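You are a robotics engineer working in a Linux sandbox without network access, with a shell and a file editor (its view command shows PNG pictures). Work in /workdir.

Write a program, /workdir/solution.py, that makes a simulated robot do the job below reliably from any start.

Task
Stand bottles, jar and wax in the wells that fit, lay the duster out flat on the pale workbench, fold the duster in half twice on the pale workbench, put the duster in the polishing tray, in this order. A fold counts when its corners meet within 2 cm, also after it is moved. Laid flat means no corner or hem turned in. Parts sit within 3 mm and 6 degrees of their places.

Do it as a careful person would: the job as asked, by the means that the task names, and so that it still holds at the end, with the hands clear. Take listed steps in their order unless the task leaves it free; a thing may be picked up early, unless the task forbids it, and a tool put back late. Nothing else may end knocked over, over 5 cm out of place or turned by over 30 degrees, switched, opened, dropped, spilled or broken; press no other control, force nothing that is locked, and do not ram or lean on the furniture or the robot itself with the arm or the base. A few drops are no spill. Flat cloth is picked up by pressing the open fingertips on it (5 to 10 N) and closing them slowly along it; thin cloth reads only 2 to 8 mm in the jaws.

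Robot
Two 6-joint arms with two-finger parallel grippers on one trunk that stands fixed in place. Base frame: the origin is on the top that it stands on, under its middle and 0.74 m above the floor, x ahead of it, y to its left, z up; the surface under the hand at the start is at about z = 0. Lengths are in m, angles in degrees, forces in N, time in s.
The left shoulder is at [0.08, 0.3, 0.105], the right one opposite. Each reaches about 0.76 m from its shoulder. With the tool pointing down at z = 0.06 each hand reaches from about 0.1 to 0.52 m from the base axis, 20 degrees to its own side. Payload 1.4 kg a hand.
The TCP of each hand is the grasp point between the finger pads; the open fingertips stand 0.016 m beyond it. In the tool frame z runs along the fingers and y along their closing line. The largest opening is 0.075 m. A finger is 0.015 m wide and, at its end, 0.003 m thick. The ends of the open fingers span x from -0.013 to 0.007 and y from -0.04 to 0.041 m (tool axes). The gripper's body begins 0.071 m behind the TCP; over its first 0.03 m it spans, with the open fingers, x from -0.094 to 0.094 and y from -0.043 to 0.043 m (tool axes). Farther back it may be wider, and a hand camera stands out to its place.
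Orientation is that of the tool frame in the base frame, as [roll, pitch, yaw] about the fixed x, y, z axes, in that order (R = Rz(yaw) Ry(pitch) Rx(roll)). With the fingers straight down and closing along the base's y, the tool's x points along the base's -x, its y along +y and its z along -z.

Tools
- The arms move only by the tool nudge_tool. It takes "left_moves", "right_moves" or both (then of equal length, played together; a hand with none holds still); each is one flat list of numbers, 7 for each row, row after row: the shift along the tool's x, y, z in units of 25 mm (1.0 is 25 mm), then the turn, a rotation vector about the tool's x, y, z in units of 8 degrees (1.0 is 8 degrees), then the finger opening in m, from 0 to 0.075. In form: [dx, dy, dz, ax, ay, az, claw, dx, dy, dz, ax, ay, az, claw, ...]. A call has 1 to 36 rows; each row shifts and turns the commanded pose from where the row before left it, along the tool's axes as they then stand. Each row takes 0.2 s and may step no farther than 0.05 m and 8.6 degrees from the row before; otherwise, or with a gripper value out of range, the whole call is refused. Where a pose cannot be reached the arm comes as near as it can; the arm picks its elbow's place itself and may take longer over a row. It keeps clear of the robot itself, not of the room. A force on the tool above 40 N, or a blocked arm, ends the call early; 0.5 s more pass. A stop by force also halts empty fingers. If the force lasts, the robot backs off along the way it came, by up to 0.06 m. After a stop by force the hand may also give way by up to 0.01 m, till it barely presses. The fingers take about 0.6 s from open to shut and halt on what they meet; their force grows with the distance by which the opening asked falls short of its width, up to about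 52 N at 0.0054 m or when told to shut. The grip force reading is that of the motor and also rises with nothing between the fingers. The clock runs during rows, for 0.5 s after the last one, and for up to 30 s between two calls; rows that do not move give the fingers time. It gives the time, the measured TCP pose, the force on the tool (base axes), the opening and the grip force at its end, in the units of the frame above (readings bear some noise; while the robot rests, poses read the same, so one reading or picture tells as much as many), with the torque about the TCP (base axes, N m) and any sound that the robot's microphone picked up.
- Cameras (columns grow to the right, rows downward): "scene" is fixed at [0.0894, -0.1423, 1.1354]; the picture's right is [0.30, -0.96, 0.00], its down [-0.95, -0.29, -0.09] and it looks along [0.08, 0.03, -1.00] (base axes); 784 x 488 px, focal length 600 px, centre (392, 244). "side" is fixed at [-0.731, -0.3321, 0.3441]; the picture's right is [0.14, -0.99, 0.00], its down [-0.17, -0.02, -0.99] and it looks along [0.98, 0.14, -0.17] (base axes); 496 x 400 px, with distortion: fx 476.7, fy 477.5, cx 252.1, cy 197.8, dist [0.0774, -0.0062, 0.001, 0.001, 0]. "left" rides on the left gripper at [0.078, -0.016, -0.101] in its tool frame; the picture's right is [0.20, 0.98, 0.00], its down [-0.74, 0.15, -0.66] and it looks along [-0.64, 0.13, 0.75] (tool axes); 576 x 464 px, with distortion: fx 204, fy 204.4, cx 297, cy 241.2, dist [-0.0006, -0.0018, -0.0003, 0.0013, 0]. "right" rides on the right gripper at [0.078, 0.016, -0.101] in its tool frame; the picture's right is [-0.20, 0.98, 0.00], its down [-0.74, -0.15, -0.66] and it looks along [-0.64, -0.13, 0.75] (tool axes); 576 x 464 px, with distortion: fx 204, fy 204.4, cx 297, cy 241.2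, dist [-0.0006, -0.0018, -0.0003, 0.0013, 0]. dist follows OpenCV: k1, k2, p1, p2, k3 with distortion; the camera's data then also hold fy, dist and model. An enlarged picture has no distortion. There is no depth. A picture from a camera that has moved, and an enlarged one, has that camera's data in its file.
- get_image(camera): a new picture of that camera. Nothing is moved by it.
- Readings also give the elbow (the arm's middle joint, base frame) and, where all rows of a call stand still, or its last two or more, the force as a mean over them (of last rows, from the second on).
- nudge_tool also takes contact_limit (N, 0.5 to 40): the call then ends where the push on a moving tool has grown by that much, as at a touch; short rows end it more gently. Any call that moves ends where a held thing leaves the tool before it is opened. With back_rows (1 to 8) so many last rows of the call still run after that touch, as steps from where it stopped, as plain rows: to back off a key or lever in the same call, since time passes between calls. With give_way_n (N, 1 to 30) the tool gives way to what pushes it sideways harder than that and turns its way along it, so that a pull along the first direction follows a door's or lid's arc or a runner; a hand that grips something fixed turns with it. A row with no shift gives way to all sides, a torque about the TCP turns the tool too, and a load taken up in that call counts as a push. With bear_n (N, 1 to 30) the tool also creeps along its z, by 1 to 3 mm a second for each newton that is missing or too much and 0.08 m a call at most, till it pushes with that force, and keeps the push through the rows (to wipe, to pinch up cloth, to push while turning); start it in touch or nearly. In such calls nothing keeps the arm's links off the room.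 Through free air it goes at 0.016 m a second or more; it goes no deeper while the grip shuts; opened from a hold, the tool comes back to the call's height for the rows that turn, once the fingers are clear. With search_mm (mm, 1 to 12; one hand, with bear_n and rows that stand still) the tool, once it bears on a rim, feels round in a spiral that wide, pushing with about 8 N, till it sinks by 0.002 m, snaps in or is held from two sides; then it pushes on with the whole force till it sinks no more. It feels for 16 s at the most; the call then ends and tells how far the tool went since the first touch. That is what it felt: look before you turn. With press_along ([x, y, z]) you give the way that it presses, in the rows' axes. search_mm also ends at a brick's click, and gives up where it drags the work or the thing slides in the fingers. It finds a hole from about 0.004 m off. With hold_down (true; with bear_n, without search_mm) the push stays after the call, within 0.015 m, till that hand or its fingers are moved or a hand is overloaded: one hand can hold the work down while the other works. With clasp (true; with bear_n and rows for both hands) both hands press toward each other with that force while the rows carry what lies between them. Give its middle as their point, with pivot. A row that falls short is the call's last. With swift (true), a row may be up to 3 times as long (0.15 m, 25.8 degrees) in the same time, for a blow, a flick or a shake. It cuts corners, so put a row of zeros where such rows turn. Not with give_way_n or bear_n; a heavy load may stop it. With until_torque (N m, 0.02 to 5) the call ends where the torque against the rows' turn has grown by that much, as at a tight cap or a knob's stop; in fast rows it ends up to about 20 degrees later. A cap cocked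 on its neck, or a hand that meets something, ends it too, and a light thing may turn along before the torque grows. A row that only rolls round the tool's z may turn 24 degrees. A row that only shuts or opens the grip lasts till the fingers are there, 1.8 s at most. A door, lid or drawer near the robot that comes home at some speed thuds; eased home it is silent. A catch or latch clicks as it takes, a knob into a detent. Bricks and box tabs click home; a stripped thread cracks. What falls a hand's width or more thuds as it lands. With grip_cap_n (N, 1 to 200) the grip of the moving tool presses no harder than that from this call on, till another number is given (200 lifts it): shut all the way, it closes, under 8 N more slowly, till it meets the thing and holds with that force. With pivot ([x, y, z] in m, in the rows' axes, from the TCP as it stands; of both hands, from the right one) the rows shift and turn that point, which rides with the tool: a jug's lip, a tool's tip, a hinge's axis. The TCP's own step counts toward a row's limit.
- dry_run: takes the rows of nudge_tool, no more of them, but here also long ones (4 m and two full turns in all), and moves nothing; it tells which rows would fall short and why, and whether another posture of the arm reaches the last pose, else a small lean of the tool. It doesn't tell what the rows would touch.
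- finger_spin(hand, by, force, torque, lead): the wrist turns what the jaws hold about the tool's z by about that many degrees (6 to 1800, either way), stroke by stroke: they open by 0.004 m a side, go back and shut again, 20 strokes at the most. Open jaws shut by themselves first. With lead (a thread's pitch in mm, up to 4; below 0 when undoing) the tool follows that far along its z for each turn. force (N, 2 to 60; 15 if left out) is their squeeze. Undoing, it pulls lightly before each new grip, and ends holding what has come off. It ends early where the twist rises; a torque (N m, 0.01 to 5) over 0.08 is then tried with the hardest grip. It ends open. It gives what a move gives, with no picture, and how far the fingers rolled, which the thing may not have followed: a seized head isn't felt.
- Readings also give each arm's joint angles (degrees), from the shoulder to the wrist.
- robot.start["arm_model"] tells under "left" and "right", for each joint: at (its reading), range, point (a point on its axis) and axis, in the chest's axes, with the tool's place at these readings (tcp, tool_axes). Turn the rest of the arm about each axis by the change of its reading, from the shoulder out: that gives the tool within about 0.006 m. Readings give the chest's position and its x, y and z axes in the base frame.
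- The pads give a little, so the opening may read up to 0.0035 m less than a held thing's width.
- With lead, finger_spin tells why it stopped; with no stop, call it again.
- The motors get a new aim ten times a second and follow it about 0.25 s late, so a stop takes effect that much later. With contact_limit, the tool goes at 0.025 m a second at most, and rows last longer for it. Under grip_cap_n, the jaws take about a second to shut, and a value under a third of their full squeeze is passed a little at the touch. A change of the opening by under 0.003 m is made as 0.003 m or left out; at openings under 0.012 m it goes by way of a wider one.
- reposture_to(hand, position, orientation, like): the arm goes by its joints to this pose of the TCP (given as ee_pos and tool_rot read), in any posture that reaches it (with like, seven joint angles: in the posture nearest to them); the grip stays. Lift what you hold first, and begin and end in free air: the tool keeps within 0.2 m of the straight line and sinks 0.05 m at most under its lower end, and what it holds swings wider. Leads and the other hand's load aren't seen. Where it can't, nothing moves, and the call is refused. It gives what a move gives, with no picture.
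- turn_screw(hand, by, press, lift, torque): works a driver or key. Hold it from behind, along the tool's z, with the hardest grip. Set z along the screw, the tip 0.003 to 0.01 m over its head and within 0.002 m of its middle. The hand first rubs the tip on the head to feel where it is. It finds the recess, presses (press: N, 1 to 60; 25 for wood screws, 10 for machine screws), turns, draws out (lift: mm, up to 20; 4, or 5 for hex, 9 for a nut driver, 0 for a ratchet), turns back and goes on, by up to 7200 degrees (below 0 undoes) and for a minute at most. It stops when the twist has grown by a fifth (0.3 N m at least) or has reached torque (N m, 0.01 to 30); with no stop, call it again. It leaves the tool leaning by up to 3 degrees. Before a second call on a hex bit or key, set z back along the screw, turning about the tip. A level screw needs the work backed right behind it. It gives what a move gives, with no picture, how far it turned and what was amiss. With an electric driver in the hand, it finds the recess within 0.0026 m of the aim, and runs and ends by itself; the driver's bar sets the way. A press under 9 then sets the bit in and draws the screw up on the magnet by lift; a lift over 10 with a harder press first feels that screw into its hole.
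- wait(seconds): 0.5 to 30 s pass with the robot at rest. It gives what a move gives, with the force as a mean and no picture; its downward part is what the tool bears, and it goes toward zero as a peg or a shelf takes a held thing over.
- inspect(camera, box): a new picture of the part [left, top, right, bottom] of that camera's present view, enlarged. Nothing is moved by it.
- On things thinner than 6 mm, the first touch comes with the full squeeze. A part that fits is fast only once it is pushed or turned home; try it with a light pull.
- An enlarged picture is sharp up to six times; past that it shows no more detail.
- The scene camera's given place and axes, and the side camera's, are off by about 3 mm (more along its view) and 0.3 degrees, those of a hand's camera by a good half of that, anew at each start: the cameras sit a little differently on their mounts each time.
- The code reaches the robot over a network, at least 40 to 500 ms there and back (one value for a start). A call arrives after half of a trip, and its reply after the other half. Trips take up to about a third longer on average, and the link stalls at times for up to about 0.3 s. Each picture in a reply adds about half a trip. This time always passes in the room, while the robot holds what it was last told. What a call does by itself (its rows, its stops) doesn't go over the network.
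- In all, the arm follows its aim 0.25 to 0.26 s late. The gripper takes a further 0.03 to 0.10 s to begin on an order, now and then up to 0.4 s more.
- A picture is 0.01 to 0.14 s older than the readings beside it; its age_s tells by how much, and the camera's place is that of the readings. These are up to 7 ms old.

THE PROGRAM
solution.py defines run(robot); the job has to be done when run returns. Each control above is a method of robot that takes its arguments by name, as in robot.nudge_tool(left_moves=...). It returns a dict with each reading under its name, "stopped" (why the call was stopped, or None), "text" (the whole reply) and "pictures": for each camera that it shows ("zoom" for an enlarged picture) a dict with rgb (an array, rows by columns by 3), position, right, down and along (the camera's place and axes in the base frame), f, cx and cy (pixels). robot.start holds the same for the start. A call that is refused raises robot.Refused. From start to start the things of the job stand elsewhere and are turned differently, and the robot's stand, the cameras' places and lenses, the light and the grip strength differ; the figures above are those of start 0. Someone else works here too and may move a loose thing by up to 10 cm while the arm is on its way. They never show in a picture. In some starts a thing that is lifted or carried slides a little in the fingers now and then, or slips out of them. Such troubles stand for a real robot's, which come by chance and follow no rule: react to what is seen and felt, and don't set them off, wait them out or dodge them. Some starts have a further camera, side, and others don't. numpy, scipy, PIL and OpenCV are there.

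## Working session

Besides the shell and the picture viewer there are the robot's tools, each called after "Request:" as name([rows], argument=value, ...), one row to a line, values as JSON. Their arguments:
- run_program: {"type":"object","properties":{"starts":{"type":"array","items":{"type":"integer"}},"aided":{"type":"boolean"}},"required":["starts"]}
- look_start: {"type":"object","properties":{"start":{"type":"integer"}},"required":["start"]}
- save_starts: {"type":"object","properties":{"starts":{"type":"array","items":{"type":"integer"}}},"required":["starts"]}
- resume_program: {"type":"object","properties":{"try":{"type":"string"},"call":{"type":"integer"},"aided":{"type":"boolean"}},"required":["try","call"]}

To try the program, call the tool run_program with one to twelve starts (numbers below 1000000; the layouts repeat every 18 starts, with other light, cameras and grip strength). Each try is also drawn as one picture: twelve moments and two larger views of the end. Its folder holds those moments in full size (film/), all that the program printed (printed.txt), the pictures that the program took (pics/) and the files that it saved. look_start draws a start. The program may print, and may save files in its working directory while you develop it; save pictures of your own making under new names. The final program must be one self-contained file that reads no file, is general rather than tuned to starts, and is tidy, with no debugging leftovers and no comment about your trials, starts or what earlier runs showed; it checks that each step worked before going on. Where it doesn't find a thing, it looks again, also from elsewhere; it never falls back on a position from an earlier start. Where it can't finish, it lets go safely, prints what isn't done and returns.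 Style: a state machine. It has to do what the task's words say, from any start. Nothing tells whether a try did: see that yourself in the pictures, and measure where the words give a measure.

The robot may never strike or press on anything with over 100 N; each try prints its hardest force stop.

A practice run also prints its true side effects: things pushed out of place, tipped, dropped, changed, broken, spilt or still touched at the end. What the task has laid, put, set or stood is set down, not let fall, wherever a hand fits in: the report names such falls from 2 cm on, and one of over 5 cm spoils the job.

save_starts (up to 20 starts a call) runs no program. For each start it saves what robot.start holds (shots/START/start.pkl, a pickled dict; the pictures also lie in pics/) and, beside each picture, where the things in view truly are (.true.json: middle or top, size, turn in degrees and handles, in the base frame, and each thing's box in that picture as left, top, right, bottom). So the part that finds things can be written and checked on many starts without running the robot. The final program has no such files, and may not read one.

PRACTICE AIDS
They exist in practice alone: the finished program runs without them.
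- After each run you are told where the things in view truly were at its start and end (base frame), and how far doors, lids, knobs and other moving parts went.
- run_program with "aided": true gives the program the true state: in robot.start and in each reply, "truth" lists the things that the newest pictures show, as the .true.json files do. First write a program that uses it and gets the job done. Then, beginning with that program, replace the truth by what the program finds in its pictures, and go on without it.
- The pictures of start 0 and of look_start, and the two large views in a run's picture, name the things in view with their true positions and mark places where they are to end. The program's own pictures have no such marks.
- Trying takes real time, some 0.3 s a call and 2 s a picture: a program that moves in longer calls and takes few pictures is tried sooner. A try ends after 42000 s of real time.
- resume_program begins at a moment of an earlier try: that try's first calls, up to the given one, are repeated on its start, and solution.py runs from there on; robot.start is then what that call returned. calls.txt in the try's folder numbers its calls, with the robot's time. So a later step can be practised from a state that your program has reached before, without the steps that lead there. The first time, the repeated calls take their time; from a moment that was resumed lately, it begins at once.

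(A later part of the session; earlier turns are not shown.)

View /workdir/view/m.png

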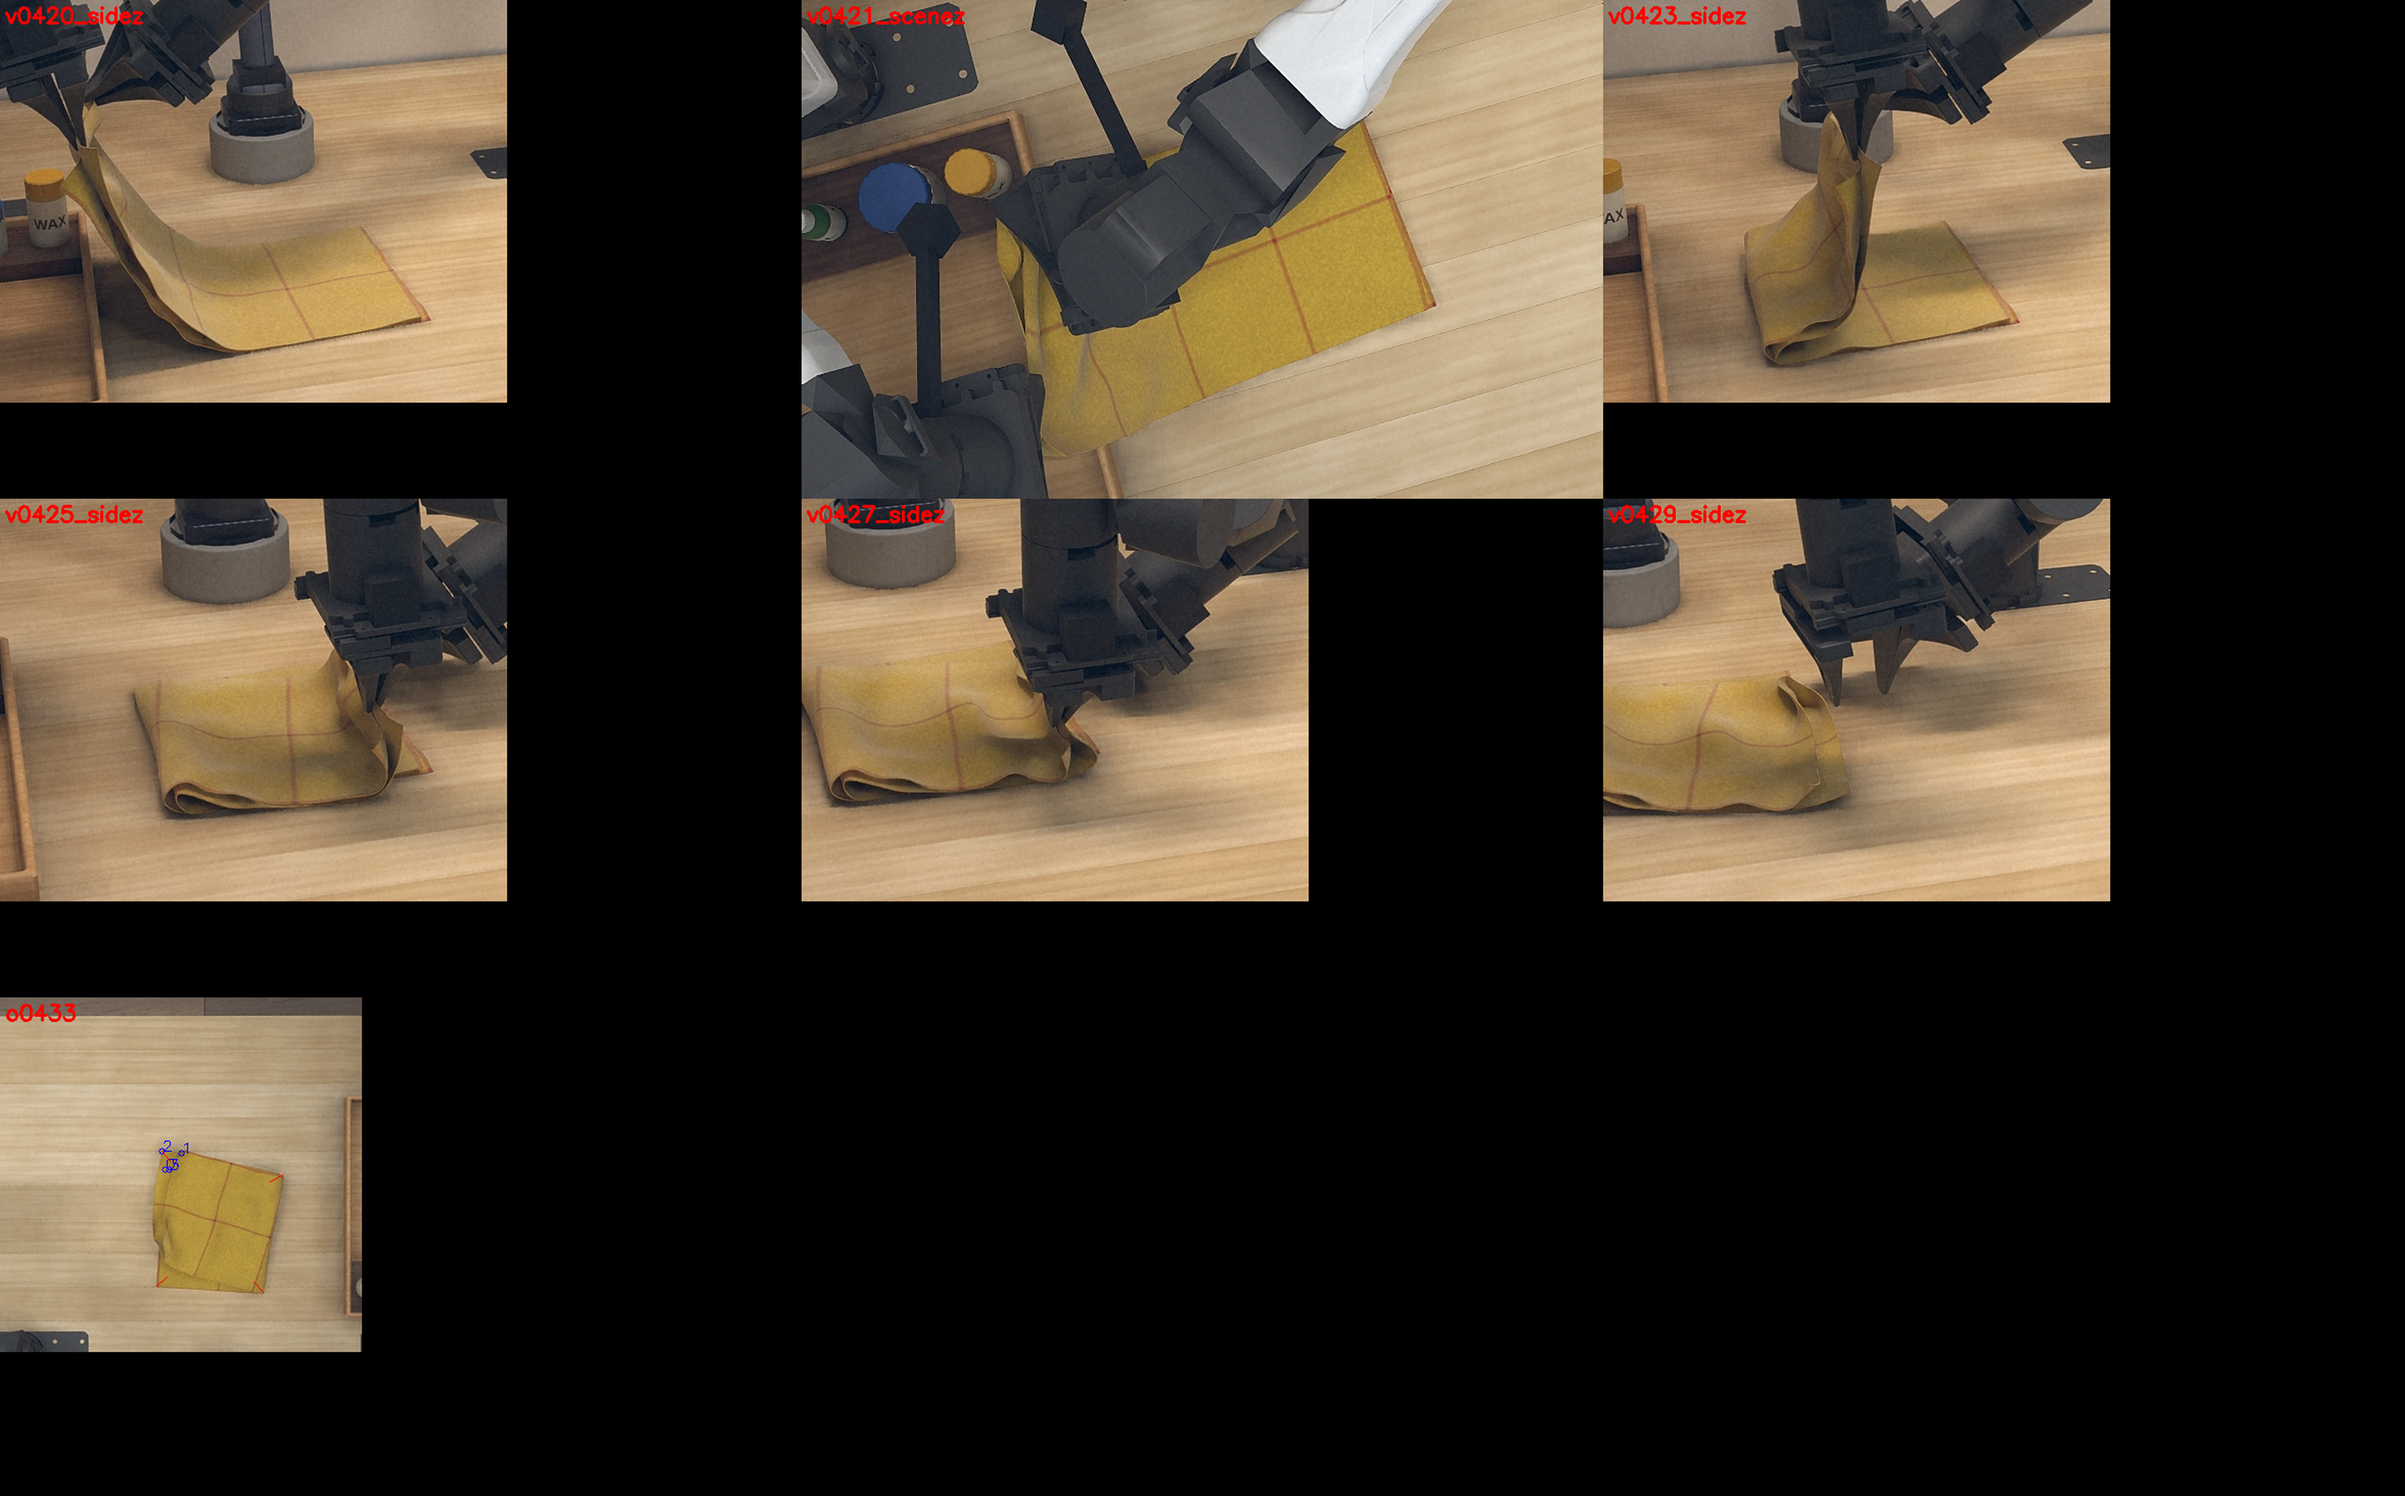

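```bash
cd /workdir; cat parts/10_base.py parts/20_arm.py
```

```text
"""Stand four containers in their wells, spread and fold a duster, and put it in the tray."""
import contextlib
import functools
import itertools

import cv2
import numpy as np
from scipy import ndimage
from scipy.optimize import least_squares

# ------------------------------------------------------------------ geometry

UP = np.array([0.0, 0.0, 1.0])


class Setback(Exception):
    """A step did not work out; the state machine decides what follows."""


def vec(*parts):
    return np.hstack(parts).astype(float)


def unit(v):
    v = np.asarray(v, float)
    return v / (np.linalg.norm(v) + 1e-12)


def dist(a, b):
    return float(np.linalg.norm(np.asarray(a, float) - b))


def wrap(angle, period=360.0):
    return (angle + period / 2) % period - period / 2


def heading(v):
    return float(np.degrees(np.arctan2(v[1], v[0])))


def toward(angle):
    return np.array([np.cos(np.radians(angle)), np.sin(np.radians(angle))])


def rot_x(angle):
    c, s = np.cos(np.radians(angle)), np.sin(np.radians(angle))
    return np.array([[1, 0, 0], [0, c, -s], [0, s, c]])


def rot_y(angle):
    c, s = np.cos(np.radians(angle)), np.sin(np.radians(angle))
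    return np.array([[c, 0, s], [0, 1, 0], [-s, 0, c]])


def rot_z(angle):
    c, s = np.cos(np.radians(angle)), np.sin(np.radians(angle))
    return np.array([[c, -s, 0], [s, c, 0], [0, 0, 1]])


def rot(vector):
    """Rotation matrix of a rotation vector in degrees."""
    return cv2.Rodrigues(np.radians(np.asarray(vector, float)))[0]


def rotvec(R):
    """Rotation vector of a rotation matrix, in degrees."""
    axis = np.array([R[2, 1] - R[1, 2], R[0, 2] - R[2, 0], R[1, 0] - R[0, 1]]) / 2
    sine = np.linalg.norm(axis)
    return axis * np.degrees(np.arctan2(sine, (np.trace(R) - 1) / 2)) / max(sine, 1e-12)


def upright(yaw):
    """Tool pointing straight down, its camera looking along the heading yaw."""
    return rot_z(yaw) @ np.diag([-1.0, 1.0, -1.0])


def leaning(yaw, lean, lean_heading):
    """As upright, with the fingertips swung out by lean toward lean_heading."""
    return rot_z(lean_heading) @ rot_y(-lean) @ upright(yaw - lean_heading)


def attitude(yaw, lean):
    """Tool axes for a yaw and a lean about the closing line, which keeps the two fingertips level."""
    return leaning(yaw, lean, yaw)


def patch(low, high, count=7):
    """Points spread over a rectangle of the bench."""
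    return np.array([vec(x, y, 0) for x in np.linspace(low[0], high[0], count) for y in np.linspace(low[1], high[1], count)])


# ------------------------------------------------------------------- cameras

def project(cam, points):
    d = np.asarray(points, float) - cam["position"]
    z = np.maximum(d @ cam["along"], 1e-4)
    x, y = d @ cam["right"] / z, d @ cam["down"] / z
    if cam.get("dist") is not None:
        k1, k2, p1, p2, k3 = cam["dist"]
        xs, ys = np.clip(x, -2, 2), np.clip(y, -2, 2)
        r2 = xs * xs + ys * ys
        gain = 1 + r2 * (k1 + r2 * (k2 + r2 * k3))
        x, y = (x * gain + 2 * p1 * xs * ys + p2 * (r2 + 2 * xs * xs),
                y * gain + p1 * (r2 + 2 * ys * ys) + 2 * p2 * xs * ys)
    return np.stack([cam["f"] * x + cam["cx"], cam.get("fy", cam["f"]) * y + cam["cy"]], -1)


def in_picture(cam, pixels, border=0):
    rows, cols = cam["rgb"].shape[:2]
    return ((pixels > border) & (pixels < [cols - border, rows - border])).all(-1)


def sample(image, pixels):
    """Image values at pixel places given in an array of any shape."""
    shape = pixels.shape[:-1]
    flat = (pixels.reshape(-1, 2) - 0.5).astype(np.float32)
    count = len(flat)
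    flat = np.vstack([flat, np.zeros((1000 - count % 1000, 2), np.float32)]).reshape(-1, 1000, 2)
    values = cv2.remap(image, flat[..., 0], flat[..., 1], cv2.INTER_LINEAR, borderMode=cv2.BORDER_REPLICATE)
    return values.reshape(-1, *image.shape[2:])[:count].reshape(*shape, *image.shape[2:])


def carried(cam, R, shift):
    """The camera after the rigid motion x -> R x + shift."""
    return dict(cam, position=R @ cam["position"] + shift,
                right=R @ cam["right"], down=R @ cam["down"], along=R @ cam["along"])


def nudged(cam, change, pivot):
    """The camera shifted (mm) and turned (degrees) about a pivot."""
    R = rot(change[3:])
    return carried(cam, R, pivot - R @ pivot + change[:3] / 1000)


class Grid:
    """A top-down raster of part of the bench; rows run along x, columns along y."""

    def __init__(self, low, high, cell):
        self.low, self.cell = np.array(low, float), cell
        self.shape = tuple(np.ceil((np.array(high) - low) / cell).astype(int))

    def places(self):
        return self.place(np.moveaxis(np.indices(self.shape), 0, -1))

    def place(self, index):
        return self.low + np.asarray(index) * self.cell

    def index(self, place):
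        return (np.asarray(place)[..., :2] - self.low) / self.cell

    def read(self, raster, place):
        i = np.clip(np.rint(self.index(place)).astype(int), 0, np.array(self.shape) - 1)
        return raster[i[..., 0], i[..., 1]]

    def picture(self, cam, z=0.0):
        """The camera's picture laid on the plane z, and which cells it covers."""
        points = np.dstack([self.places(), np.full(self.shape, z)])
        pixels = project(cam, points)
        shrink = self.cell * cam["f"] / max(cam["position"][2], 0.1)
        rgb = cv2.GaussianBlur(cam["rgb"], (0, 0), 0.4 * shrink) if shrink > 1.5 else cam["rgb"]
        return sample(rgb, pixels), in_picture(cam, pixels, 1)


# ---------------------------------------------------------------------- arms

UPPER_ARM, FOREARM, FOREARM_BEND, WRIST = 0.264, 0.2523, 13.76, 0.0738
WRIST_TO_TCP = np.array([0.044, 0.0, 0.1667])
FINGERTIP = np.array([-0.003, 0.0, 0.016])
JOINT_LOW = np.array([-140.0, -80.0, 26.0, -83.0, -80.0, -113.0])
JOINT_HIGH = np.array([140.0, 112.0, 168.0, 83.0, 80.0, 113.0])
OPEN = 0.075
# Spread of the errors that an arm is calibrated for: joint zeros (degrees), base shift (mm),
# base tilt (degrees), elbow sag (degrees per metre of lever), camera mount (mm, degrees).
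ERROR_SPREAD = vec([0.4, 0.5, 1.0, 3, 2.5, 3], [10, 8, 3], [0.25, 0.25], [2.0], [1.7] * 3, [0.2] * 3)


def chain(axis, q):
    """TCP, tool axes and the places of shoulder, elbow, wrist and hand for joint angles q."""
    turn = rot_z(q[0])
    shoulder = axis + 0.02 * turn[:, 0]
    elbow = shoulder + UPPER_ARM * turn @ rot_y(q[1])[:, 2]
    wrist = elbow + FOREARM * turn @ rot_y(q[1] + q[2] - FOREARM_BEND)[:, 2]
    pitch = turn @ rot_y(q[1] + q[2] + q[3])
    hand = wrist + WRIST * pitch[:, 2]
    R = pitch @ rot_x(q[4]) @ rot_z(q[5])
    return hand + R @ WRIST_TO_TCP, R, (shoulder, elbow, wrist, hand)


def solve_chain(axis, p, R):
    """Joint angles for a pose; where it is too far, the elbow's angle lies beyond its limit."""
    hand = p - R @ WRIST_TO_TCP - axis
    yaw = heading(hand)
    local = rot_z(-yaw) @ R
    swing = np.degrees(np.arcsin(np.clip(-local[1, 2], -1, 1)))
    pitch = wrap(heading([local[2, 2], local[0, 2]]) - 120) + 120
    roll = heading((rot_x(-swing) @ rot_y(-pitch) @ local)[:, 0])
    out, up = vec(np.hypot(hand[0], hand[1]) - 0.02, hand[2]) - WRIST * toward(pitch)[::-1]
    cosine = (out ** 2 + up ** 2 - UPPER_ARM ** 2 - FOREARM ** 2) / (2 * UPPER_ARM * FOREARM)
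    bend = np.degrees(np.arccos(np.clip(cosine, -1, 1))) - 200 * max(cosine - 1, 0)
    shoulder = heading([up, out]) - heading(vec(UPPER_ARM, 0) + FOREARM * toward(bend))
    return vec(yaw, shoulder, bend + FOREARM_BEND, pitch - shoulder - bend - FOREARM_BEND, swing, roll)


def slack(q):
    """Degrees that the nearest joint has left to its limit."""
    return float(min((q - JOINT_LOW).min(), (JOINT_HIGH - q).min()))


class Arm:
    """One arm, commanded in true poses; its calibration turns them into motor poses."""

    def __init__(self, rig, name):
        self.rig, self.name = rig, name
        self.side = 1 if name == "left" else -1
        self.axis = np.array([0.06, 0.3 * self.side, 0.105])
        self.errors = np.zeros(len(ERROR_SPREAD))
        self.sightings = []
        self.calibrated = self.holding = self.fell_short = False
        self.attitude = 0.0, 0.0
        self.width = min(self.reading("width"), OPEN)
        self.aim = p, R = self.motor_pose()
        self.camera = carried(rig.reply["pictures"][name], R.T, -R.T @ p)
        self.rest = None, None

    def reading(self, what):
        return self.rig.reply[f"{self.name}_{what}"]

    def motor_pose(self):
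        roll, pitch, yaw = self.reading("tool_rot")
        return vec(self.reading("ee_pos")), rot_z(yaw) @ rot_y(pitch) @ rot_x(roll)

    def motor_joints(self, pose=None):
        return solve_chain(self.axis, *(pose or self.motor_pose()))

    def bearing(self, place):
        return heading(np.asarray(place)[:2] - self.axis[:2])

    def radius(self, place):
        return dist(np.asarray(place)[:2], self.axis[:2])

    @staticmethod
    def joint_errors(q, errors):
        lever = FOREARM * np.sin(np.radians(q[1] + q[2] - FOREARM_BEND)) + 0.1 * np.sin(np.radians(q[1:4].sum()))
        return errors[:6] + vec(0, 0, errors[11] * (lever - 0.25), 0, 0, 0)

    def true_pose(self, q, errors=None):
        errors = self.errors if errors is None else errors
        p, R, _ = chain(self.axis, q + self.joint_errors(q, errors))
        tilt = rot(vec(errors[9:11], 0))
        return self.axis + tilt @ (p - self.axis) + errors[6:9] / 1000, tilt @ R

    def joints_for(self, p, R):
        untilt = rot(vec(-self.errors[9:11], 0))
        q = solve_chain(self.axis, self.axis + untilt @ (p - self.errors[6:9] / 1000 - self.axis), untilt @ R)
        return q - self.joint_errors(q, self.errors)

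    def pose(self):
        return self.true_pose(self.motor_joints())

    def aimed(self):
        return self.true_pose(self.motor_joints(self.aim))

    def tip(self):
        p, R = self.pose()
        return p + R @ FINGERTIP

    def raised(self, height):
        """The aimed pose with the fingertips higher, pitched outward if the arm needs that."""
        p, R = self.aimed()
        tip, across = p + R @ FINGERTIP + height * UP, vec(toward(self.bearing(p) - 90), 0)
        poses = [(tip - axes @ FINGERTIP, axes) for axes in (rot(across * pitch) @ R for pitch in range(0, 31, 2))]
        return max(poses, key=lambda pose: min(slack(self.joints_for(*pose)), 2))

    def true_camera(self, cam, q, errors=None):
        """A picture of this hand's camera with the camera put where it truly was."""
        errors = self.errors if errors is None else errors
        p0, R0, _ = chain(self.axis, q)
        p, R = self.true_pose(q, errors)
        turn = R @ rot(errors[15:18]) @ R0.T
        offset = R0.T @ (cam["position"] - p0) + errors[12:15] / 1000
        return carried(cam, turn, p + R @ offset - turn @ cam["position"])

    def learn(self, cam, q, seen, covariance):
        """Add a measured place of the hand camera and fit the arm's errors to all so far."""
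        bare = [{k: c[k] for k in ("position", "right", "down", "along")} for c in (cam, seen)]
        weight = np.linalg.inv(np.linalg.cholesky(covariance + np.diag([0.6] * 3 + [0.04] * 3)))
        self.sightings.append((bare[0], q, bare[1], weight))
        self.errors = least_squares(self.misfit, self.errors, loss="soft_l1", f_scale=2.0,
                                    x_scale=ERROR_SPREAD).x

    def misfit(self, errors):
        parts = [errors / ERROR_SPREAD]
        for cam, q, seen, weight in self.sightings:
            model = self.true_camera(cam, q, errors)
            turn = sum(np.outer(model[k], seen[k]) for k in ("right", "down", "along"))
            parts.append(weight @ vec(1000 * (model["position"] - seen["position"]), rotvec(turn)))
        return np.concatenate(parts)

    def spheres(self, q, width):
        """Centres and radii of balls that enclose the arm; the fingers' ten come first."""
        p, R = self.true_pose(q)
        shoulder, elbow, wrist, hand = chain(self.axis, q)[2]
        crank = elbow + 0.06 * rot_z(q[0]) @ rot_y(q[1] + q[2] - 90)[:, 2]
        finger = [(-0.003, 0.002, 0.008, 0.008), (-0.012, 0.005, -0.012, 0.014), (-0.008, 0.01, -0.036, 0.015),
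                  (-0.04, 0.01, -0.035, 0.016), (-0.078, 0.01, -0.05, 0.016)]
        balls = [(x, s * (width / 2 + y), z, r) for x, y, z, r in finger for s in (-1, 1)]
        balls += [(x, y, -0.08, 0.026) for x in (-0.02, -0.07) for y in (-0.02, 0.02)]
        balls += [(0.085, -0.016 * self.side, -0.105, 0.02), (0.035, 0, -0.115, 0.015), (-0.044, 0, -0.12, 0.035)]
        balls = np.array(balls)
        motor = hand - 0.066 * rot_z(q[0]) @ rot_y(q[1:4].sum())[:, 0]
        links = [motor, hand, wrist, elbow, crank]
        links += [a + (b - a) * t for a, b in ((shoulder, elbow), (crank, wrist)) for t in (0.25, 0.5, 0.75)]
        return (np.vstack([p + balls[:, :3] @ R.T, links]),
                vec(balls[:, 3], 0.043, 0.045, 0.05, 0.055, 0.045, [0.04] * 6))

    def resting_spheres(self):
        if self.rest[0] is not self.aim:
            self.rest = self.aim, self.spheres(self.motor_joints(self.aim), OPEN)
        return self.rest[1]

    def sweep(self, q0, q1):
        """Joint angles, one set for each row, along a straight line in joint space."""
        poses = [chain(self.axis, q0 + (q1 - q0) * k / 8)[:2] for k in range(9)]
        longest = max(max(dist(a[0], b[0]) / 0.044, np.linalg.norm(rotvec(a[1].T @ b[1])) / 8)
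                      for a, b in zip(poses, poses[1:]))
        count = int(max(1, np.ceil(8 * longest)))
        return [q0 + (q1 - q0) * k / count for k in range(1, count + 1)]

    def rows(self, path, widths):
        rows, (p0, R0) = [], self.aim
        for q, self.width in zip(path, widths):
            p1, R1, _ = chain(self.axis, q)
            rows += vec(R0.T @ (p1 - p0) / 0.025, rotvec(R0.T @ R1) / 8, self.width).tolist()
            p0, R0 = p1, R1
        return rows

    def note_aim(self, path, options):
        """Keep track of the commanded pose, which a stop or a press leaves off the path's end."""
        text, (now, axes) = self.rig.reply["text"], self.motor_pose()
        p, R = chain(self.axis, path[-1])[:2]
        if "the measured one" in text:
            p, R = now, axes
        elif self.rig.reply["stopped"] or "search_mm" in options:
            p, R = now, min((chain(self.axis, q) for q in path), key=lambda pose: dist(pose[0], now))[1]
        elif "bear_n" in options:
            p = vec(p[:2], now[2])
        self.aim, self.fell_short = (p, R), f"{self.name} hand out of reach" in text and dist(p, now) > 0.015

    def play(self, path, width=None, **options):
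        return self.rig.play([self], [path], width, **options)

    def follow(self, poses, **options):
        return self.rig.follow([self], [[pose] for pose in poses], **options)

    def shift(self, by, **options):
        return self.rig.shift([self], by, **options)

    def hold(self, width=None, rows=1, **options):
        return self.rig.hold([self], width, rows, **options)

    def settle(self, p, R):
        self.rig.settle([self], [(p, R)])


def lines(arms, stations, step, turn):
    """For each arm the joint angles, row by row, along straight lines through its poses."""
    paths, last = [[] for _ in arms], [arm.aimed() for arm in arms]
    for poses in stations:
        moves = [(p1 - p0, rotvec(R0.T @ R1)) for (p0, R0), (p1, R1) in zip(last, poses)]
        count = int(np.ceil(max(max(np.linalg.norm(d) / step, np.linalg.norm(w) / turn, 1) for d, w in moves)))
        for arm, path, (p, R), (d, w) in zip(arms, paths, last, moves):
            path += [arm.joints_for(p + d * k / count, R @ rot(w * k / count)) for k in range(1, count + 1)]
        last = poses
    return paths


class Rig:
    """The robot's calls, with the last readings kept."""

    def __init__(self, robot):
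        self.robot, self.reply = robot, robot.start
        self.scene = robot.start["pictures"]["scene"]
        self.arms = [Arm(self, "left"), Arm(self, "right")]

    def other(self, arm):
        return self.arms[arm is self.arms[0]]

    def play(self, arms, paths, width=None, **options):
        """Run joint paths of equal length together; gives why they were stopped, or None."""
        if any(min(map(slack, path)) < min(slack(arm.motor_joints(arm.aim)), 0) - 2 for arm, path in zip(arms, paths)):
            raise Setback("a pose on the way is out of reach")
        widths = [np.broadcast_to(arm.width if width is None else width, len(paths[0])) for arm in arms]
        for first in range(0, len(paths[0]), 36):
            parts = [path[first:first + 36] for path in paths]
            moves = {f"{arm.name}_moves": arm.rows(part, w[first:]) for arm, part, w in zip(arms, parts, widths)}
            self.reply = self.robot.nudge_tool(**moves, **options)
            for arm, part in zip(arms, parts):
                arm.note_aim(part, options)
            if self.reply["stopped"]:
                return self.reply["stopped"]
        return "a hand fell short of its pose" if any(arm.fell_short for arm in arms) else None

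    def follow(self, arms, stations, step=0.04, turn=7.5, **options):
        return self.play(arms, lines(arms, stations, step, turn), **options)

    def shift(self, arms, by, **options):
        return self.follow(arms, [[(p + by, R) for p, R in (arm.aimed() for arm in arms)]], **options)

    def rise(self, arms, height, **options):
        return self.follow(arms, [[arm.raised(height) for arm in arms]], step=0.015, **options)

    def hold(self, arms, width=None, rows=1, **options):
        """Stand still, with a new opening if one is given."""
        return self.play(arms, [[arm.motor_joints(arm.aim)] * rows for arm in arms], width, **options)

    def settle(self, arms, poses, within=0.001):
        """Take out what the soft joints leave between the tools and their poses."""
        for _ in range(3):
            if all(dist(p, now) < within and np.linalg.norm(rotvec(axes.T @ R)) < 700 * within
                   for (p, R), (now, axes) in zip(poses, (arm.pose() for arm in arms))):
                break
            for arm in arms:
                arm.aim = arm.motor_pose()
            if self.follow(arms, [poses]):
                break

    def picture(self, camera):
        return self.robot.get_image(camera=camera)["pictures"][camera]

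    def close_up(self, camera, view, points, pad=4):
        """An enlarged picture of the part of a view that holds the points."""
        size = np.array(view["rgb"].shape[1::-1])
        pixels = project(view, points)
        low = np.clip(pixels.min(0) - pad, 0, size - 24)
        high = np.clip(pixels.max(0) + pad, low + 24, size)
        return self.robot.inspect(camera=camera, box=[int(v) for v in (*low, *high)])["pictures"]["zoom"]
```

```bash
cd /workdir; cat parts/60_cloth.py parts/70_hands.py
```

```text
# ------------------------------------------------------------ seeing the duster

SIDE = 0.356


class Tip:
    """A pointed place of the duster's outline, with the directions of its two flanks."""

    def __init__(self, index, place, rays):
        self.index, self.place, self.rays = index, place, rays
        self.inward = heading(rays[0] + rays[1])
        self.angle = abs(wrap(heading(rays[0]) - heading(rays[1])))


class Stretch:
    """A fairly straight part of the outline between two tips, and how well it lies along the weave."""

    def __init__(self, ends, outward, bulge, along_weave):
        self.ends, self.outward, self.bulge, self.along_weave = ends, outward, bulge, along_weave
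        self.length = dist(ends[0].place, ends[1].place)
        self.middle = (ends[0].place + ends[1].place) / 2
        self.merit = (min(self.length, 0.34) / 0.1 + 2 * along_weave - bulge / 0.02
                      - sum(abs(tip.angle - 90) for tip in ends) / 60 - max(self.length - 0.37, 0) / 0.03)


class Outline:
    """The duster as one picture shows it, laid out on the bench."""

    def __init__(self, cam, grid, searched, blocked, level=0.003):
        self.grid, places = grid, grid.places()
        self.rgb, seen = grid.picture(cam, level)
        self.seen = seen & (sample(blocked, project(cam, np.dstack([places, 0 * seen]))) == 0)
        cloth = (yellower_than_wood(self.rgb, self.seen) > 0.23) & seen & searched
        labels, _ = ndimage.label(ndimage.binary_opening(cloth, iterations=2))
        self.mask = ndimage.binary_fill_holes(labels == 1 + np.argmax(np.bincount(labels.ravel(), minlength=2)[1:]))
        self.share = self.mask.sum() * grid.cell ** 2 / SIDE ** 2
        if self.share < 0.015:
            raise Setback("the duster is not to be seen")
        contour = max(cv2.findContours(self.mask.astype(np.uint8), cv2.RETR_EXTERNAL, cv2.CHAIN_APPROX_NONE)[0], key=len)
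        self.rim = grid.place(contour[:, 0, ::-1])
        self.cells = places[self.mask]
        self.middle = self.cells.mean(0)
        self.depth = ndimage.distance_transform_edt(self.mask) * grid.cell
        self.in_view = grid.read(ndimage.binary_erosion(self.seen, iterations=int(0.008 / grid.cell)), self.rim)

    def tips(self):
        """The outline's pointed places that lie in plain view."""
        disc = np.hypot(*(np.indices((41, 41)) - 20)) * self.grid.cell < 0.025
        angles = 360 * self.grid.read(cv2.filter2D(self.mask.astype(np.float32), -1, disc / disc.sum()), self.rim) - 8
        tips = []
        for k in np.flatnonzero((angles == ndimage.minimum_filter1d(angles, 31, mode="wrap")) & (angles < 145) & self.in_view):
            flanks = [self.rim[(k + way * np.arange(5, 28)) % len(self.rim)] for way in (1, -1)]
            middles = [flank.mean(0) for flank in flanks]
            rays = [np.linalg.svd(flank - middle)[2][0] for flank, middle in zip(flanks, middles)]
            rays = [ray * np.sign(ray @ (middle - self.rim[k])) for ray, middle in zip(rays, middles)]
            apex = middles[0] + rays[0] * np.linalg.lstsq(np.transpose(rays), middles[1] - middles[0], rcond=None)[0][0]
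            if all(dist(self.rim[k], tip.place) > 0.015 for tip in tips):
                tips.append(Tip(k, apex if dist(apex, self.rim[k]) < 0.007 else self.rim[k], rays))
        return tips

    def weave(self):
        """For each cell, the strength of the red check line through it times e to the 4i(its heading)."""
        red = tints(self.rgb, 1.2)[1]
        xx, xy, yy = (cv2.Sobel(red, cv2.CV_32F, 2 - k, k, ksize=5) for k in (2, 1, 0))
        bend = (xx - yy + 2j * xy)[self.mask]
        strength = np.minimum(abs(bend), np.maximum(-(xx + yy)[self.mask], 0)) * (self.depth[self.mask] > 0.006)
        return np.maximum(strength - 2 * np.median(abs(bend)), 0) * np.exp(2j * np.angle(bend))

    def stretches(self):
        weave, found = self.weave(), []
        for a, b in itertools.permutations(self.tips(), 2):
            along, length = unit(b.place - a.place), dist(a.place, b.place)
            across = np.array([-along[1], along[0]])
            bulge = abs((np.roll(self.rim, -a.index, 0)[:(b.index - a.index) % len(self.rim) + 1] - a.place) @ across).max()
            if length > 0.11 and bulge < 0.06:
                run, depth = ((self.cells - a.place) @ np.column_stack([along, across])).T
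                lines = weave[(run > 0) & (run < length) & (abs(depth) < 0.06)]
                match = (lines.sum() * np.exp(-4j * np.radians(heading(along)))).real / (abs(lines).sum() + 1e-9)
                found.append(Stretch((a, b), across * np.sign((a.place - self.middle) @ across), bulge, match))
        return found

    def on_check_line(self, place, along):
        """The place moved sideways onto the red line that runs near it for some way along a direction."""
        offsets, across = np.arange(-0.014, 0.0141, 0.0005), toward(heading(along) + 90)
        places = place + offsets[:, None, None] * across + np.linspace(-0.005, 0.025, 15)[:, None] * along
        redness = sample(tints(self.rgb, 0.8)[1], self.grid.index(places)[..., ::-1] + 0.5).mean(1)
        return place + offsets[redness.argmax()] * across

    def edge_from(self, place, inward):
        """Where the cloth begins on a line through a place near its edge."""
        line = place + np.arange(-0.02, 0.03, 0.001)[:, None] * inward
        return line[self.grid.read(self.mask, line).argmax()]

    def spot(self, tip, yaw, width):
        """The place nearest to a tip where both open fingers come down on cloth, or None."""
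        near = self.cells[np.linalg.norm(self.cells - tip.place, axis=1) < 0.06]
        soles = np.array([side * width / 2 * toward(yaw + 90) + end * 0.005 * toward(yaw) for side in (-1, 1) for end in (-1, 1)])
        near = near[self.grid.read(self.depth, near[:, None] + soles).min(1) > 0.008]
        return near[np.linalg.norm(near - tip.place, axis=1).argmin()] if len(near) else None


class Sheet:
    """The four-sided figure that fits an outline best, and how far the outline strays from it."""

    def __init__(self, outline):
        rim = outline.rim
        centre, self.size, turn = cv2.minAreaRect(rim.astype(np.float32))
        corners = cv2.boxPoints((centre, self.size, turn)).astype(float)
        for _ in range(2):
            sides = []
            for a, b in zip(corners, np.roll(corners, -1, 0)):
                run, off = (rim - a) @ unit(b - a) / dist(a, b), (rim - a) @ toward(heading(b - a) + 90)
                near = rim[(run > 0.08) & (run < 0.92) & (abs(off) < 0.04)]
                line = cv2.fitLine((1000 * (near if len(near) > 10 else np.array([a, b]))).astype(np.float32), cv2.DIST_L1, 0, 0.01, 0.01)
                dx, dy, x, y = line.ravel()
                sides.append(vec(-dy, dx, (dy * x - dx * y) / 1000))
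            crossings = np.cross(np.roll(sides, 1, 0), sides)
            corners = crossings[:, :2] / crossings[:, 2:]
        self.corners, following = corners, np.roll(corners, -1, 0)
        self.lengths = np.linalg.norm(following - corners, axis=1)
        self.midpoints = (corners + following) / 2
        border = np.vstack([corners + (following - corners) * t for t in np.linspace(0, 1, 100)])
        gaps = np.linalg.norm(border[:, None] - rim, axis=2)
        self.stray = max(gaps.min(0).max(), gaps.min(1).max())
        self.whole, self.middle = outline.in_view.all(), corners.mean(0)

    def ends(self, way):
        """The midpoints of the two opposite sides that lie hindmost and foremost in a direction."""
        k = np.argmin(self.midpoints @ way)
        return self.midpoints[k], self.midpoints[k - 2]

    def fits(self, long, short, under, over, stray):
        """Whether it is a rectangle of these sides, within so much under and over, and the outline keeps to it."""
        excess = np.sort(self.lengths) - [short, short, long, long]
        return bool(self.whole and excess.min() > -under and excess.max() < over and self.stray < stray)


def outline_in(room, cam, low, high, cell=0.0015, level=0.003):
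    """The outline of the duster within a rectangle of the bench, or None."""
    grid = Grid(low, high, cell)
    cells = np.dstack([grid.places(), np.full(grid.shape, level)]).reshape(-1, 3)
    behind = [hidden_by(cells, cam["position"], t.foot, t.radius + 0.007, t.height + 0.004) for t in room.tray.containers]
    searched = ((cells[:, 0] < room.front + 0.04) & ~np.any(behind, 0)).reshape(grid.shape)
    blocked = room.arm_mask(cam) if cam["position"][2] > OVERHEAD else finger_mask(cam["rgb"])
    try:
        return Outline(cam, grid, searched, blocked, level)
    except Setback:
        return None


def search_duster(room):
    """The duster's rough outline, sought over all the bench: from above, past the arms, then with the hand cameras."""
    rig, bench = room.rig, ((-0.1, -0.9), (0.75, 0.9), 0.004, 0.015)

    def views():
        yield rig.picture("scene")
        room.clear_view(np.vstack([patch((0.1, y - 0.15), (0.45, y + 0.15)) for y in (-0.55, 0.55)]))
        yield rig.picture("scene")
        for y, arm in itertools.product((0.55, 0.1), rig.arms):
            yield look_at(room, arm, patch((0.1, arm.side * y - 0.15), (0.45, arm.side * y + 0.15)))

    for cam in views():
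        outline = outline_in(room, cam, *bench)
        if outline:
            return outline
    raise Setback("the duster is not to be seen")


def see_duster(room, low, high, level=0.003):
    """The duster's outline, from an enlarged picture of where it should lie, or else of where it is found."""
    rig, low, high = room.rig, vec(low), vec(high)
    for _ in range(3):
        room.clear_view(patch(low, high))
        cam = rig.close_up("scene", rig.scene, patch(low - 0.03, high + 0.03))
        room.survey(cam)
        outline = outline_in(room, cam, low - 0.03, high + 0.03, level=level)
        rim = (outline or search_duster(room)).rim
        if outline and outline.in_view.all():
            return outline
        covered = outline and (rim.min(0) > low).all() and (rim.max(0) < high).all()
        low, high = rim.min(0) - 0.04, rim.max(0) + 0.04
        if covered:
            break
    arm = rig.arms[0 if rim[:, 1].mean() > 0 else 1]
    other = outline_in(room, look_at(room, arm, patch(low, high)), low - 0.03, high + 0.03, level=level)
    if other and (other.in_view.all() or not outline):
        return other
    if not outline:
        raise Setback("the duster is not to be seen")
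    return outline

# ---------------------------------------------------------- handling the duster

HOVER, ELBOW_EASY = 0.05, 38


class Pinch:
    """A way to pinch cloth: where the open fingertips come down, and the hand's drift in closing.

    With a step, the finger toward which the hand drifts stands that much higher than the other.
    """

    def __init__(self, arm, spot, yaw, lean, width, drift=(0, 0), step=0.0):
        self.arm, self.spot, self.yaw, self.lean, self.width, self.step = arm, spot, yaw, lean, width, step
        self.R, self.drift = attitude(yaw, lean), vec(drift, 0)
        self.end = spot + self.drift[:2]

    def pose(self, height=0.0, closed=0.0):
        """The tool's pose with the fingertips at a height and closed by a share of the way."""
        R = rot(np.cross(unit(self.drift), UP) * np.degrees(self.step / max(self.width * (1 - closed), 0.02))) @ self.R
        return vec(self.spot, height) + closed * self.drift - R @ FINGERTIP, R

    def postures(self):
        """Joint angles and openings: hovering, set down, and shut."""
        return [(self.arm.joints_for(*self.pose(z, closed)), self.width * (1 - closed)) for z, closed in ((HOVER, 0), (0, 0), (0, 1))]

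    def balls(self):
        return [self.arm.spheres(q, width) for q, width in self.postures]


def closing(width, end=0.0, pace=0.004):
    """Openings, row by row, for pressing, then closing slowly; the last bit is one step, as the gripper needs."""
    return [width] * 10 + list(np.arange(width, max(end, 0.013) - 0.0005, -pace)) + [end] * (1 if end else 4)


def downward(pinches):
    """The way down in the axes of the hands that make these pinches."""
    return unit(sum(pinch.R.T @ -UP for pinch in pinches)).tolist()


class Hands:
    """Pinching, carrying and laying cloth with one arm or both."""

    def __init__(self, room):
        self.room, self.rig = room, room.rig

    def holders(self):
        return [arm for arm in self.rig.arms if arm.holding]

    def pinches(self, arm, spot, yaw, width, drift=(0, 0)):
        """The pinches on a spot that an arm can make, by their lean about the closing line, upright first."""
        for lean in sorted(range(-45, 46, 5), key=abs):
            pinch = Pinch(arm, spot, yaw, lean, width, drift)
            if all(slack(q) > 3 for q, _ in pinch.postures) and all(
                    self.room.clearance(arm, q, w, touching=True, others=False) > 0.004 for q, w in pinch.postures):
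                yield pinch

    @staticmethod
    def apart(both):
        return all(ball_gap(a, b) > 0.028 for a, b in itertools.product(*(pinch.balls for pinch in both)))

    def together(self, left, right):
        """Of the pinches open to the two hands, the most upright two that keep the arms apart, or None."""
        return next(filter(self.apart, sorted(itertools.product(left, right), key=lambda both: sum(p.lean ** 2 for p in both))), None)

    def come_down(self, pinches):
        """Bring the open fingertips to just above the cloth."""
        rig, arms = self.rig, [pinch.arm for pinch in pinches]
        for pinch in pinches:
            self.room.make_way(pinch.arm, [q for q, _ in pinch.postures])
        for pinch in pinches:
            self.room.travel(pinch.arm, pinch.postures[0][0], pinch.width)
        rig.settle(arms, [pinch.pose(HOVER) for pinch in pinches], 0.004)
        if rig.follow(arms, [[pinch.pose(0.025) for pinch in pinches]], step=0.015):
            raise Setback("the fingers met something on their way down")
        rig.settle(arms, [pinch.pose(0.025) for pinch in pinches])
        rig.follow(arms, [[pinch.pose(0.007) for pinch in pinches]], step=0.008)

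    def take(self, pinches):
        """Press the open fingertips on the cloth and close them slowly."""
        self.come_down(pinches)
        self.stroke(pinches, closing(pinches[0].width), 7)
        self.clamp(pinches, 0.008)

    def clamp(self, pinches, lift):
        """Squeeze with the full force, lift a little, and check that there is cloth between the fingers."""
        rig, arms = self.rig, [pinch.arm for pinch in pinches]
        rig.hold(arms, rows=2, grip_cap_n=40)
        rig.rise(arms, lift, grip_cap_n=200)
        for arm, pinch in zip(arms, pinches):
            arm.attitude, arm.holding = (pinch.yaw, pinch.lean), arm.reading("width") > 0.001
        if not all(arm.holding for arm in arms):
            self.undo(pinches)
            rig.rise(arms, 0.04)
            raise Setback("a pinch took no cloth")

    def press(self, pinches, shares, widths, force):
        """Bear on the bench while the hands go through shares of their drift, with these openings."""
        arms = [pinch.arm for pinch in pinches]
        heights = [(p + R @ FINGERTIP)[2] for p, R in (arm.aimed() for arm in arms)]
        paths = [[pinch.arm.joints_for(*pinch.pose(z, share)) for share in shares] for pinch, z in zip(pinches, heights)]
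        return self.rig.play(arms, paths, widths, bear_n=force, press_along=downward(pinches))

    def stroke(self, pinches, widths, force):
        """Bear on the bench while the opening runs through the widths and the hands drift along."""
        widths = np.array(widths)
        for _ in range(4):
            if not self.press(pinches, 1 - widths / pinches[0].width, widths, force):
                break
            widths = widths[abs(widths - np.mean([pinch.arm.reading("width") for pinch in pinches])).argmin():]

    def undo(self, pinches):
        """Undo pinches on the bench: the opening fingers spread the gathered cloth again."""
        width = pinches[0].width
        self.rig.follow([pinch.arm for pinch in pinches], [[pinch.pose(0.006, 1) for pinch in pinches]], step=0.008)
        self.stroke(pinches, [0.0] * 8 + list(np.arange(0.013, width, 0.004)) + [width] * 2, 5)
        for pinch in pinches:
            pinch.arm.holding = False

    def push(self, pinches):
        """Slide lying cloth under the open fingertips, as far as the pinches drift."""
        self.come_down(pinches)
        steps = np.linspace(0, 1, 3 + int(np.linalg.norm(pinches[0].drift) / 0.008))
        self.press(pinches, vec([0] * 9, steps, 1, 1), None, 5)
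        self.rig.rise([pinch.arm for pinch in pinches], 0.04)

    def let_go(self, arms, width=0.03):
        self.rig.hold(arms, width, 2)
        for arm in arms:
            arm.holding = False
        self.rig.rise(arms, 0.04)

    def pose(self, arm, tip, roll, lean, liked=0):
        """The pose with the fingertips at a place whose outward pitch is nearest to the liked one."""
        for pitch in sorted(range(-30, 100, 2), key=lambda pitch: abs(pitch - liked)):
            R = rot_z(arm.bearing(tip)) @ rot_y(-pitch) @ attitude(roll, lean)
            q = arm.joints_for(tip - R @ FINGERTIP, R)
            if slack(q) > 4 and q[2] > ELBOW_EASY and self.room.clearance(arm, q, 0.0, touching=True, others=False) > 0.004:
                return tip - R @ FINGERTIP, R
        raise Setback(f"the {arm.name} hand cannot get to {np.round(tip, 2)}")

    def course(self, arms, stations):
        """The arms' poses, a short way apart, through stations that give (x, y, z, yaw, lean) for each fingertip."""
        stops = np.array([[vec(at[:3], wrap(at[3] - arm.bearing(at)), at[4]) for arm, at in zip(arms, station)]
                          for station in stations])
        poses = []
        for last, move in zip(stops, np.diff(stops, axis=0)):
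            count = int(1 + max(np.linalg.norm(move[:, :3], axis=1).max() / 0.05, abs(move[:, 3]).max() / 15))
            for k in range(1, count + 1):
                poses.append(self.poses(arms, last + move * k / count))
        return poses

    def poses(self, arms, stop):
        """Poses for (x, y, z, roll, lean) of each hand; two hands pitch as far as it takes to keep them apart."""
        for pitch in range(0, 61, 6):
            poses = [self.pose(arm, at[:3], np.clip(at[3], -105, 105), at[4], pitch) for arm, at in zip(arms, stop)]
            if len(arms) == 1 or self.gap([arm.joints_for(*pose) for arm, pose in zip(arms, poses)]) > 0.025:
                return poses
        raise Setback("the arms would meet")

    def gap(self, joints, width=0.0):
        return ball_gap(*(arm.spheres(q, width) for arm, q in zip(self.rig.arms, joints)))

    def carry(self, arms, stations, step=0.03):
        paths = lines(arms, self.course(arms, [[vec(arm.tip(), arm.attitude) for arm in arms], *stations]), step, 6)
        if len(arms) == 1:
            self.room.make_way(arms[0], paths[0][::3])
        self.run(arms, paths)
        for arm, at in zip(arms, stations[-1]):
            arm.attitude = at[3:]

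    def run(self, arms, paths, **options):
        stopped = self.rig.play(arms, paths, **options)
        for arm in arms:
            arm.holding = arm.holding and arm.reading("width") > 0.001
        if stopped or not all(arm.holding for arm in arms):
            raise Setback(stopped or "the duster slipped out of the fingers")

    def shake(self, arms, times):
        """Jerk the hanging cloth up and down so that its tangles drop out."""
        poses = [arm.aimed() for arm in arms]
        drops = (0.06, 0.0) * times + (0.0,) * 4
        self.run(arms, [[arm.joints_for(p - drop * UP, R) for drop in drops] for arm, (p, R) in zip(arms, poses)], swift=True)
```

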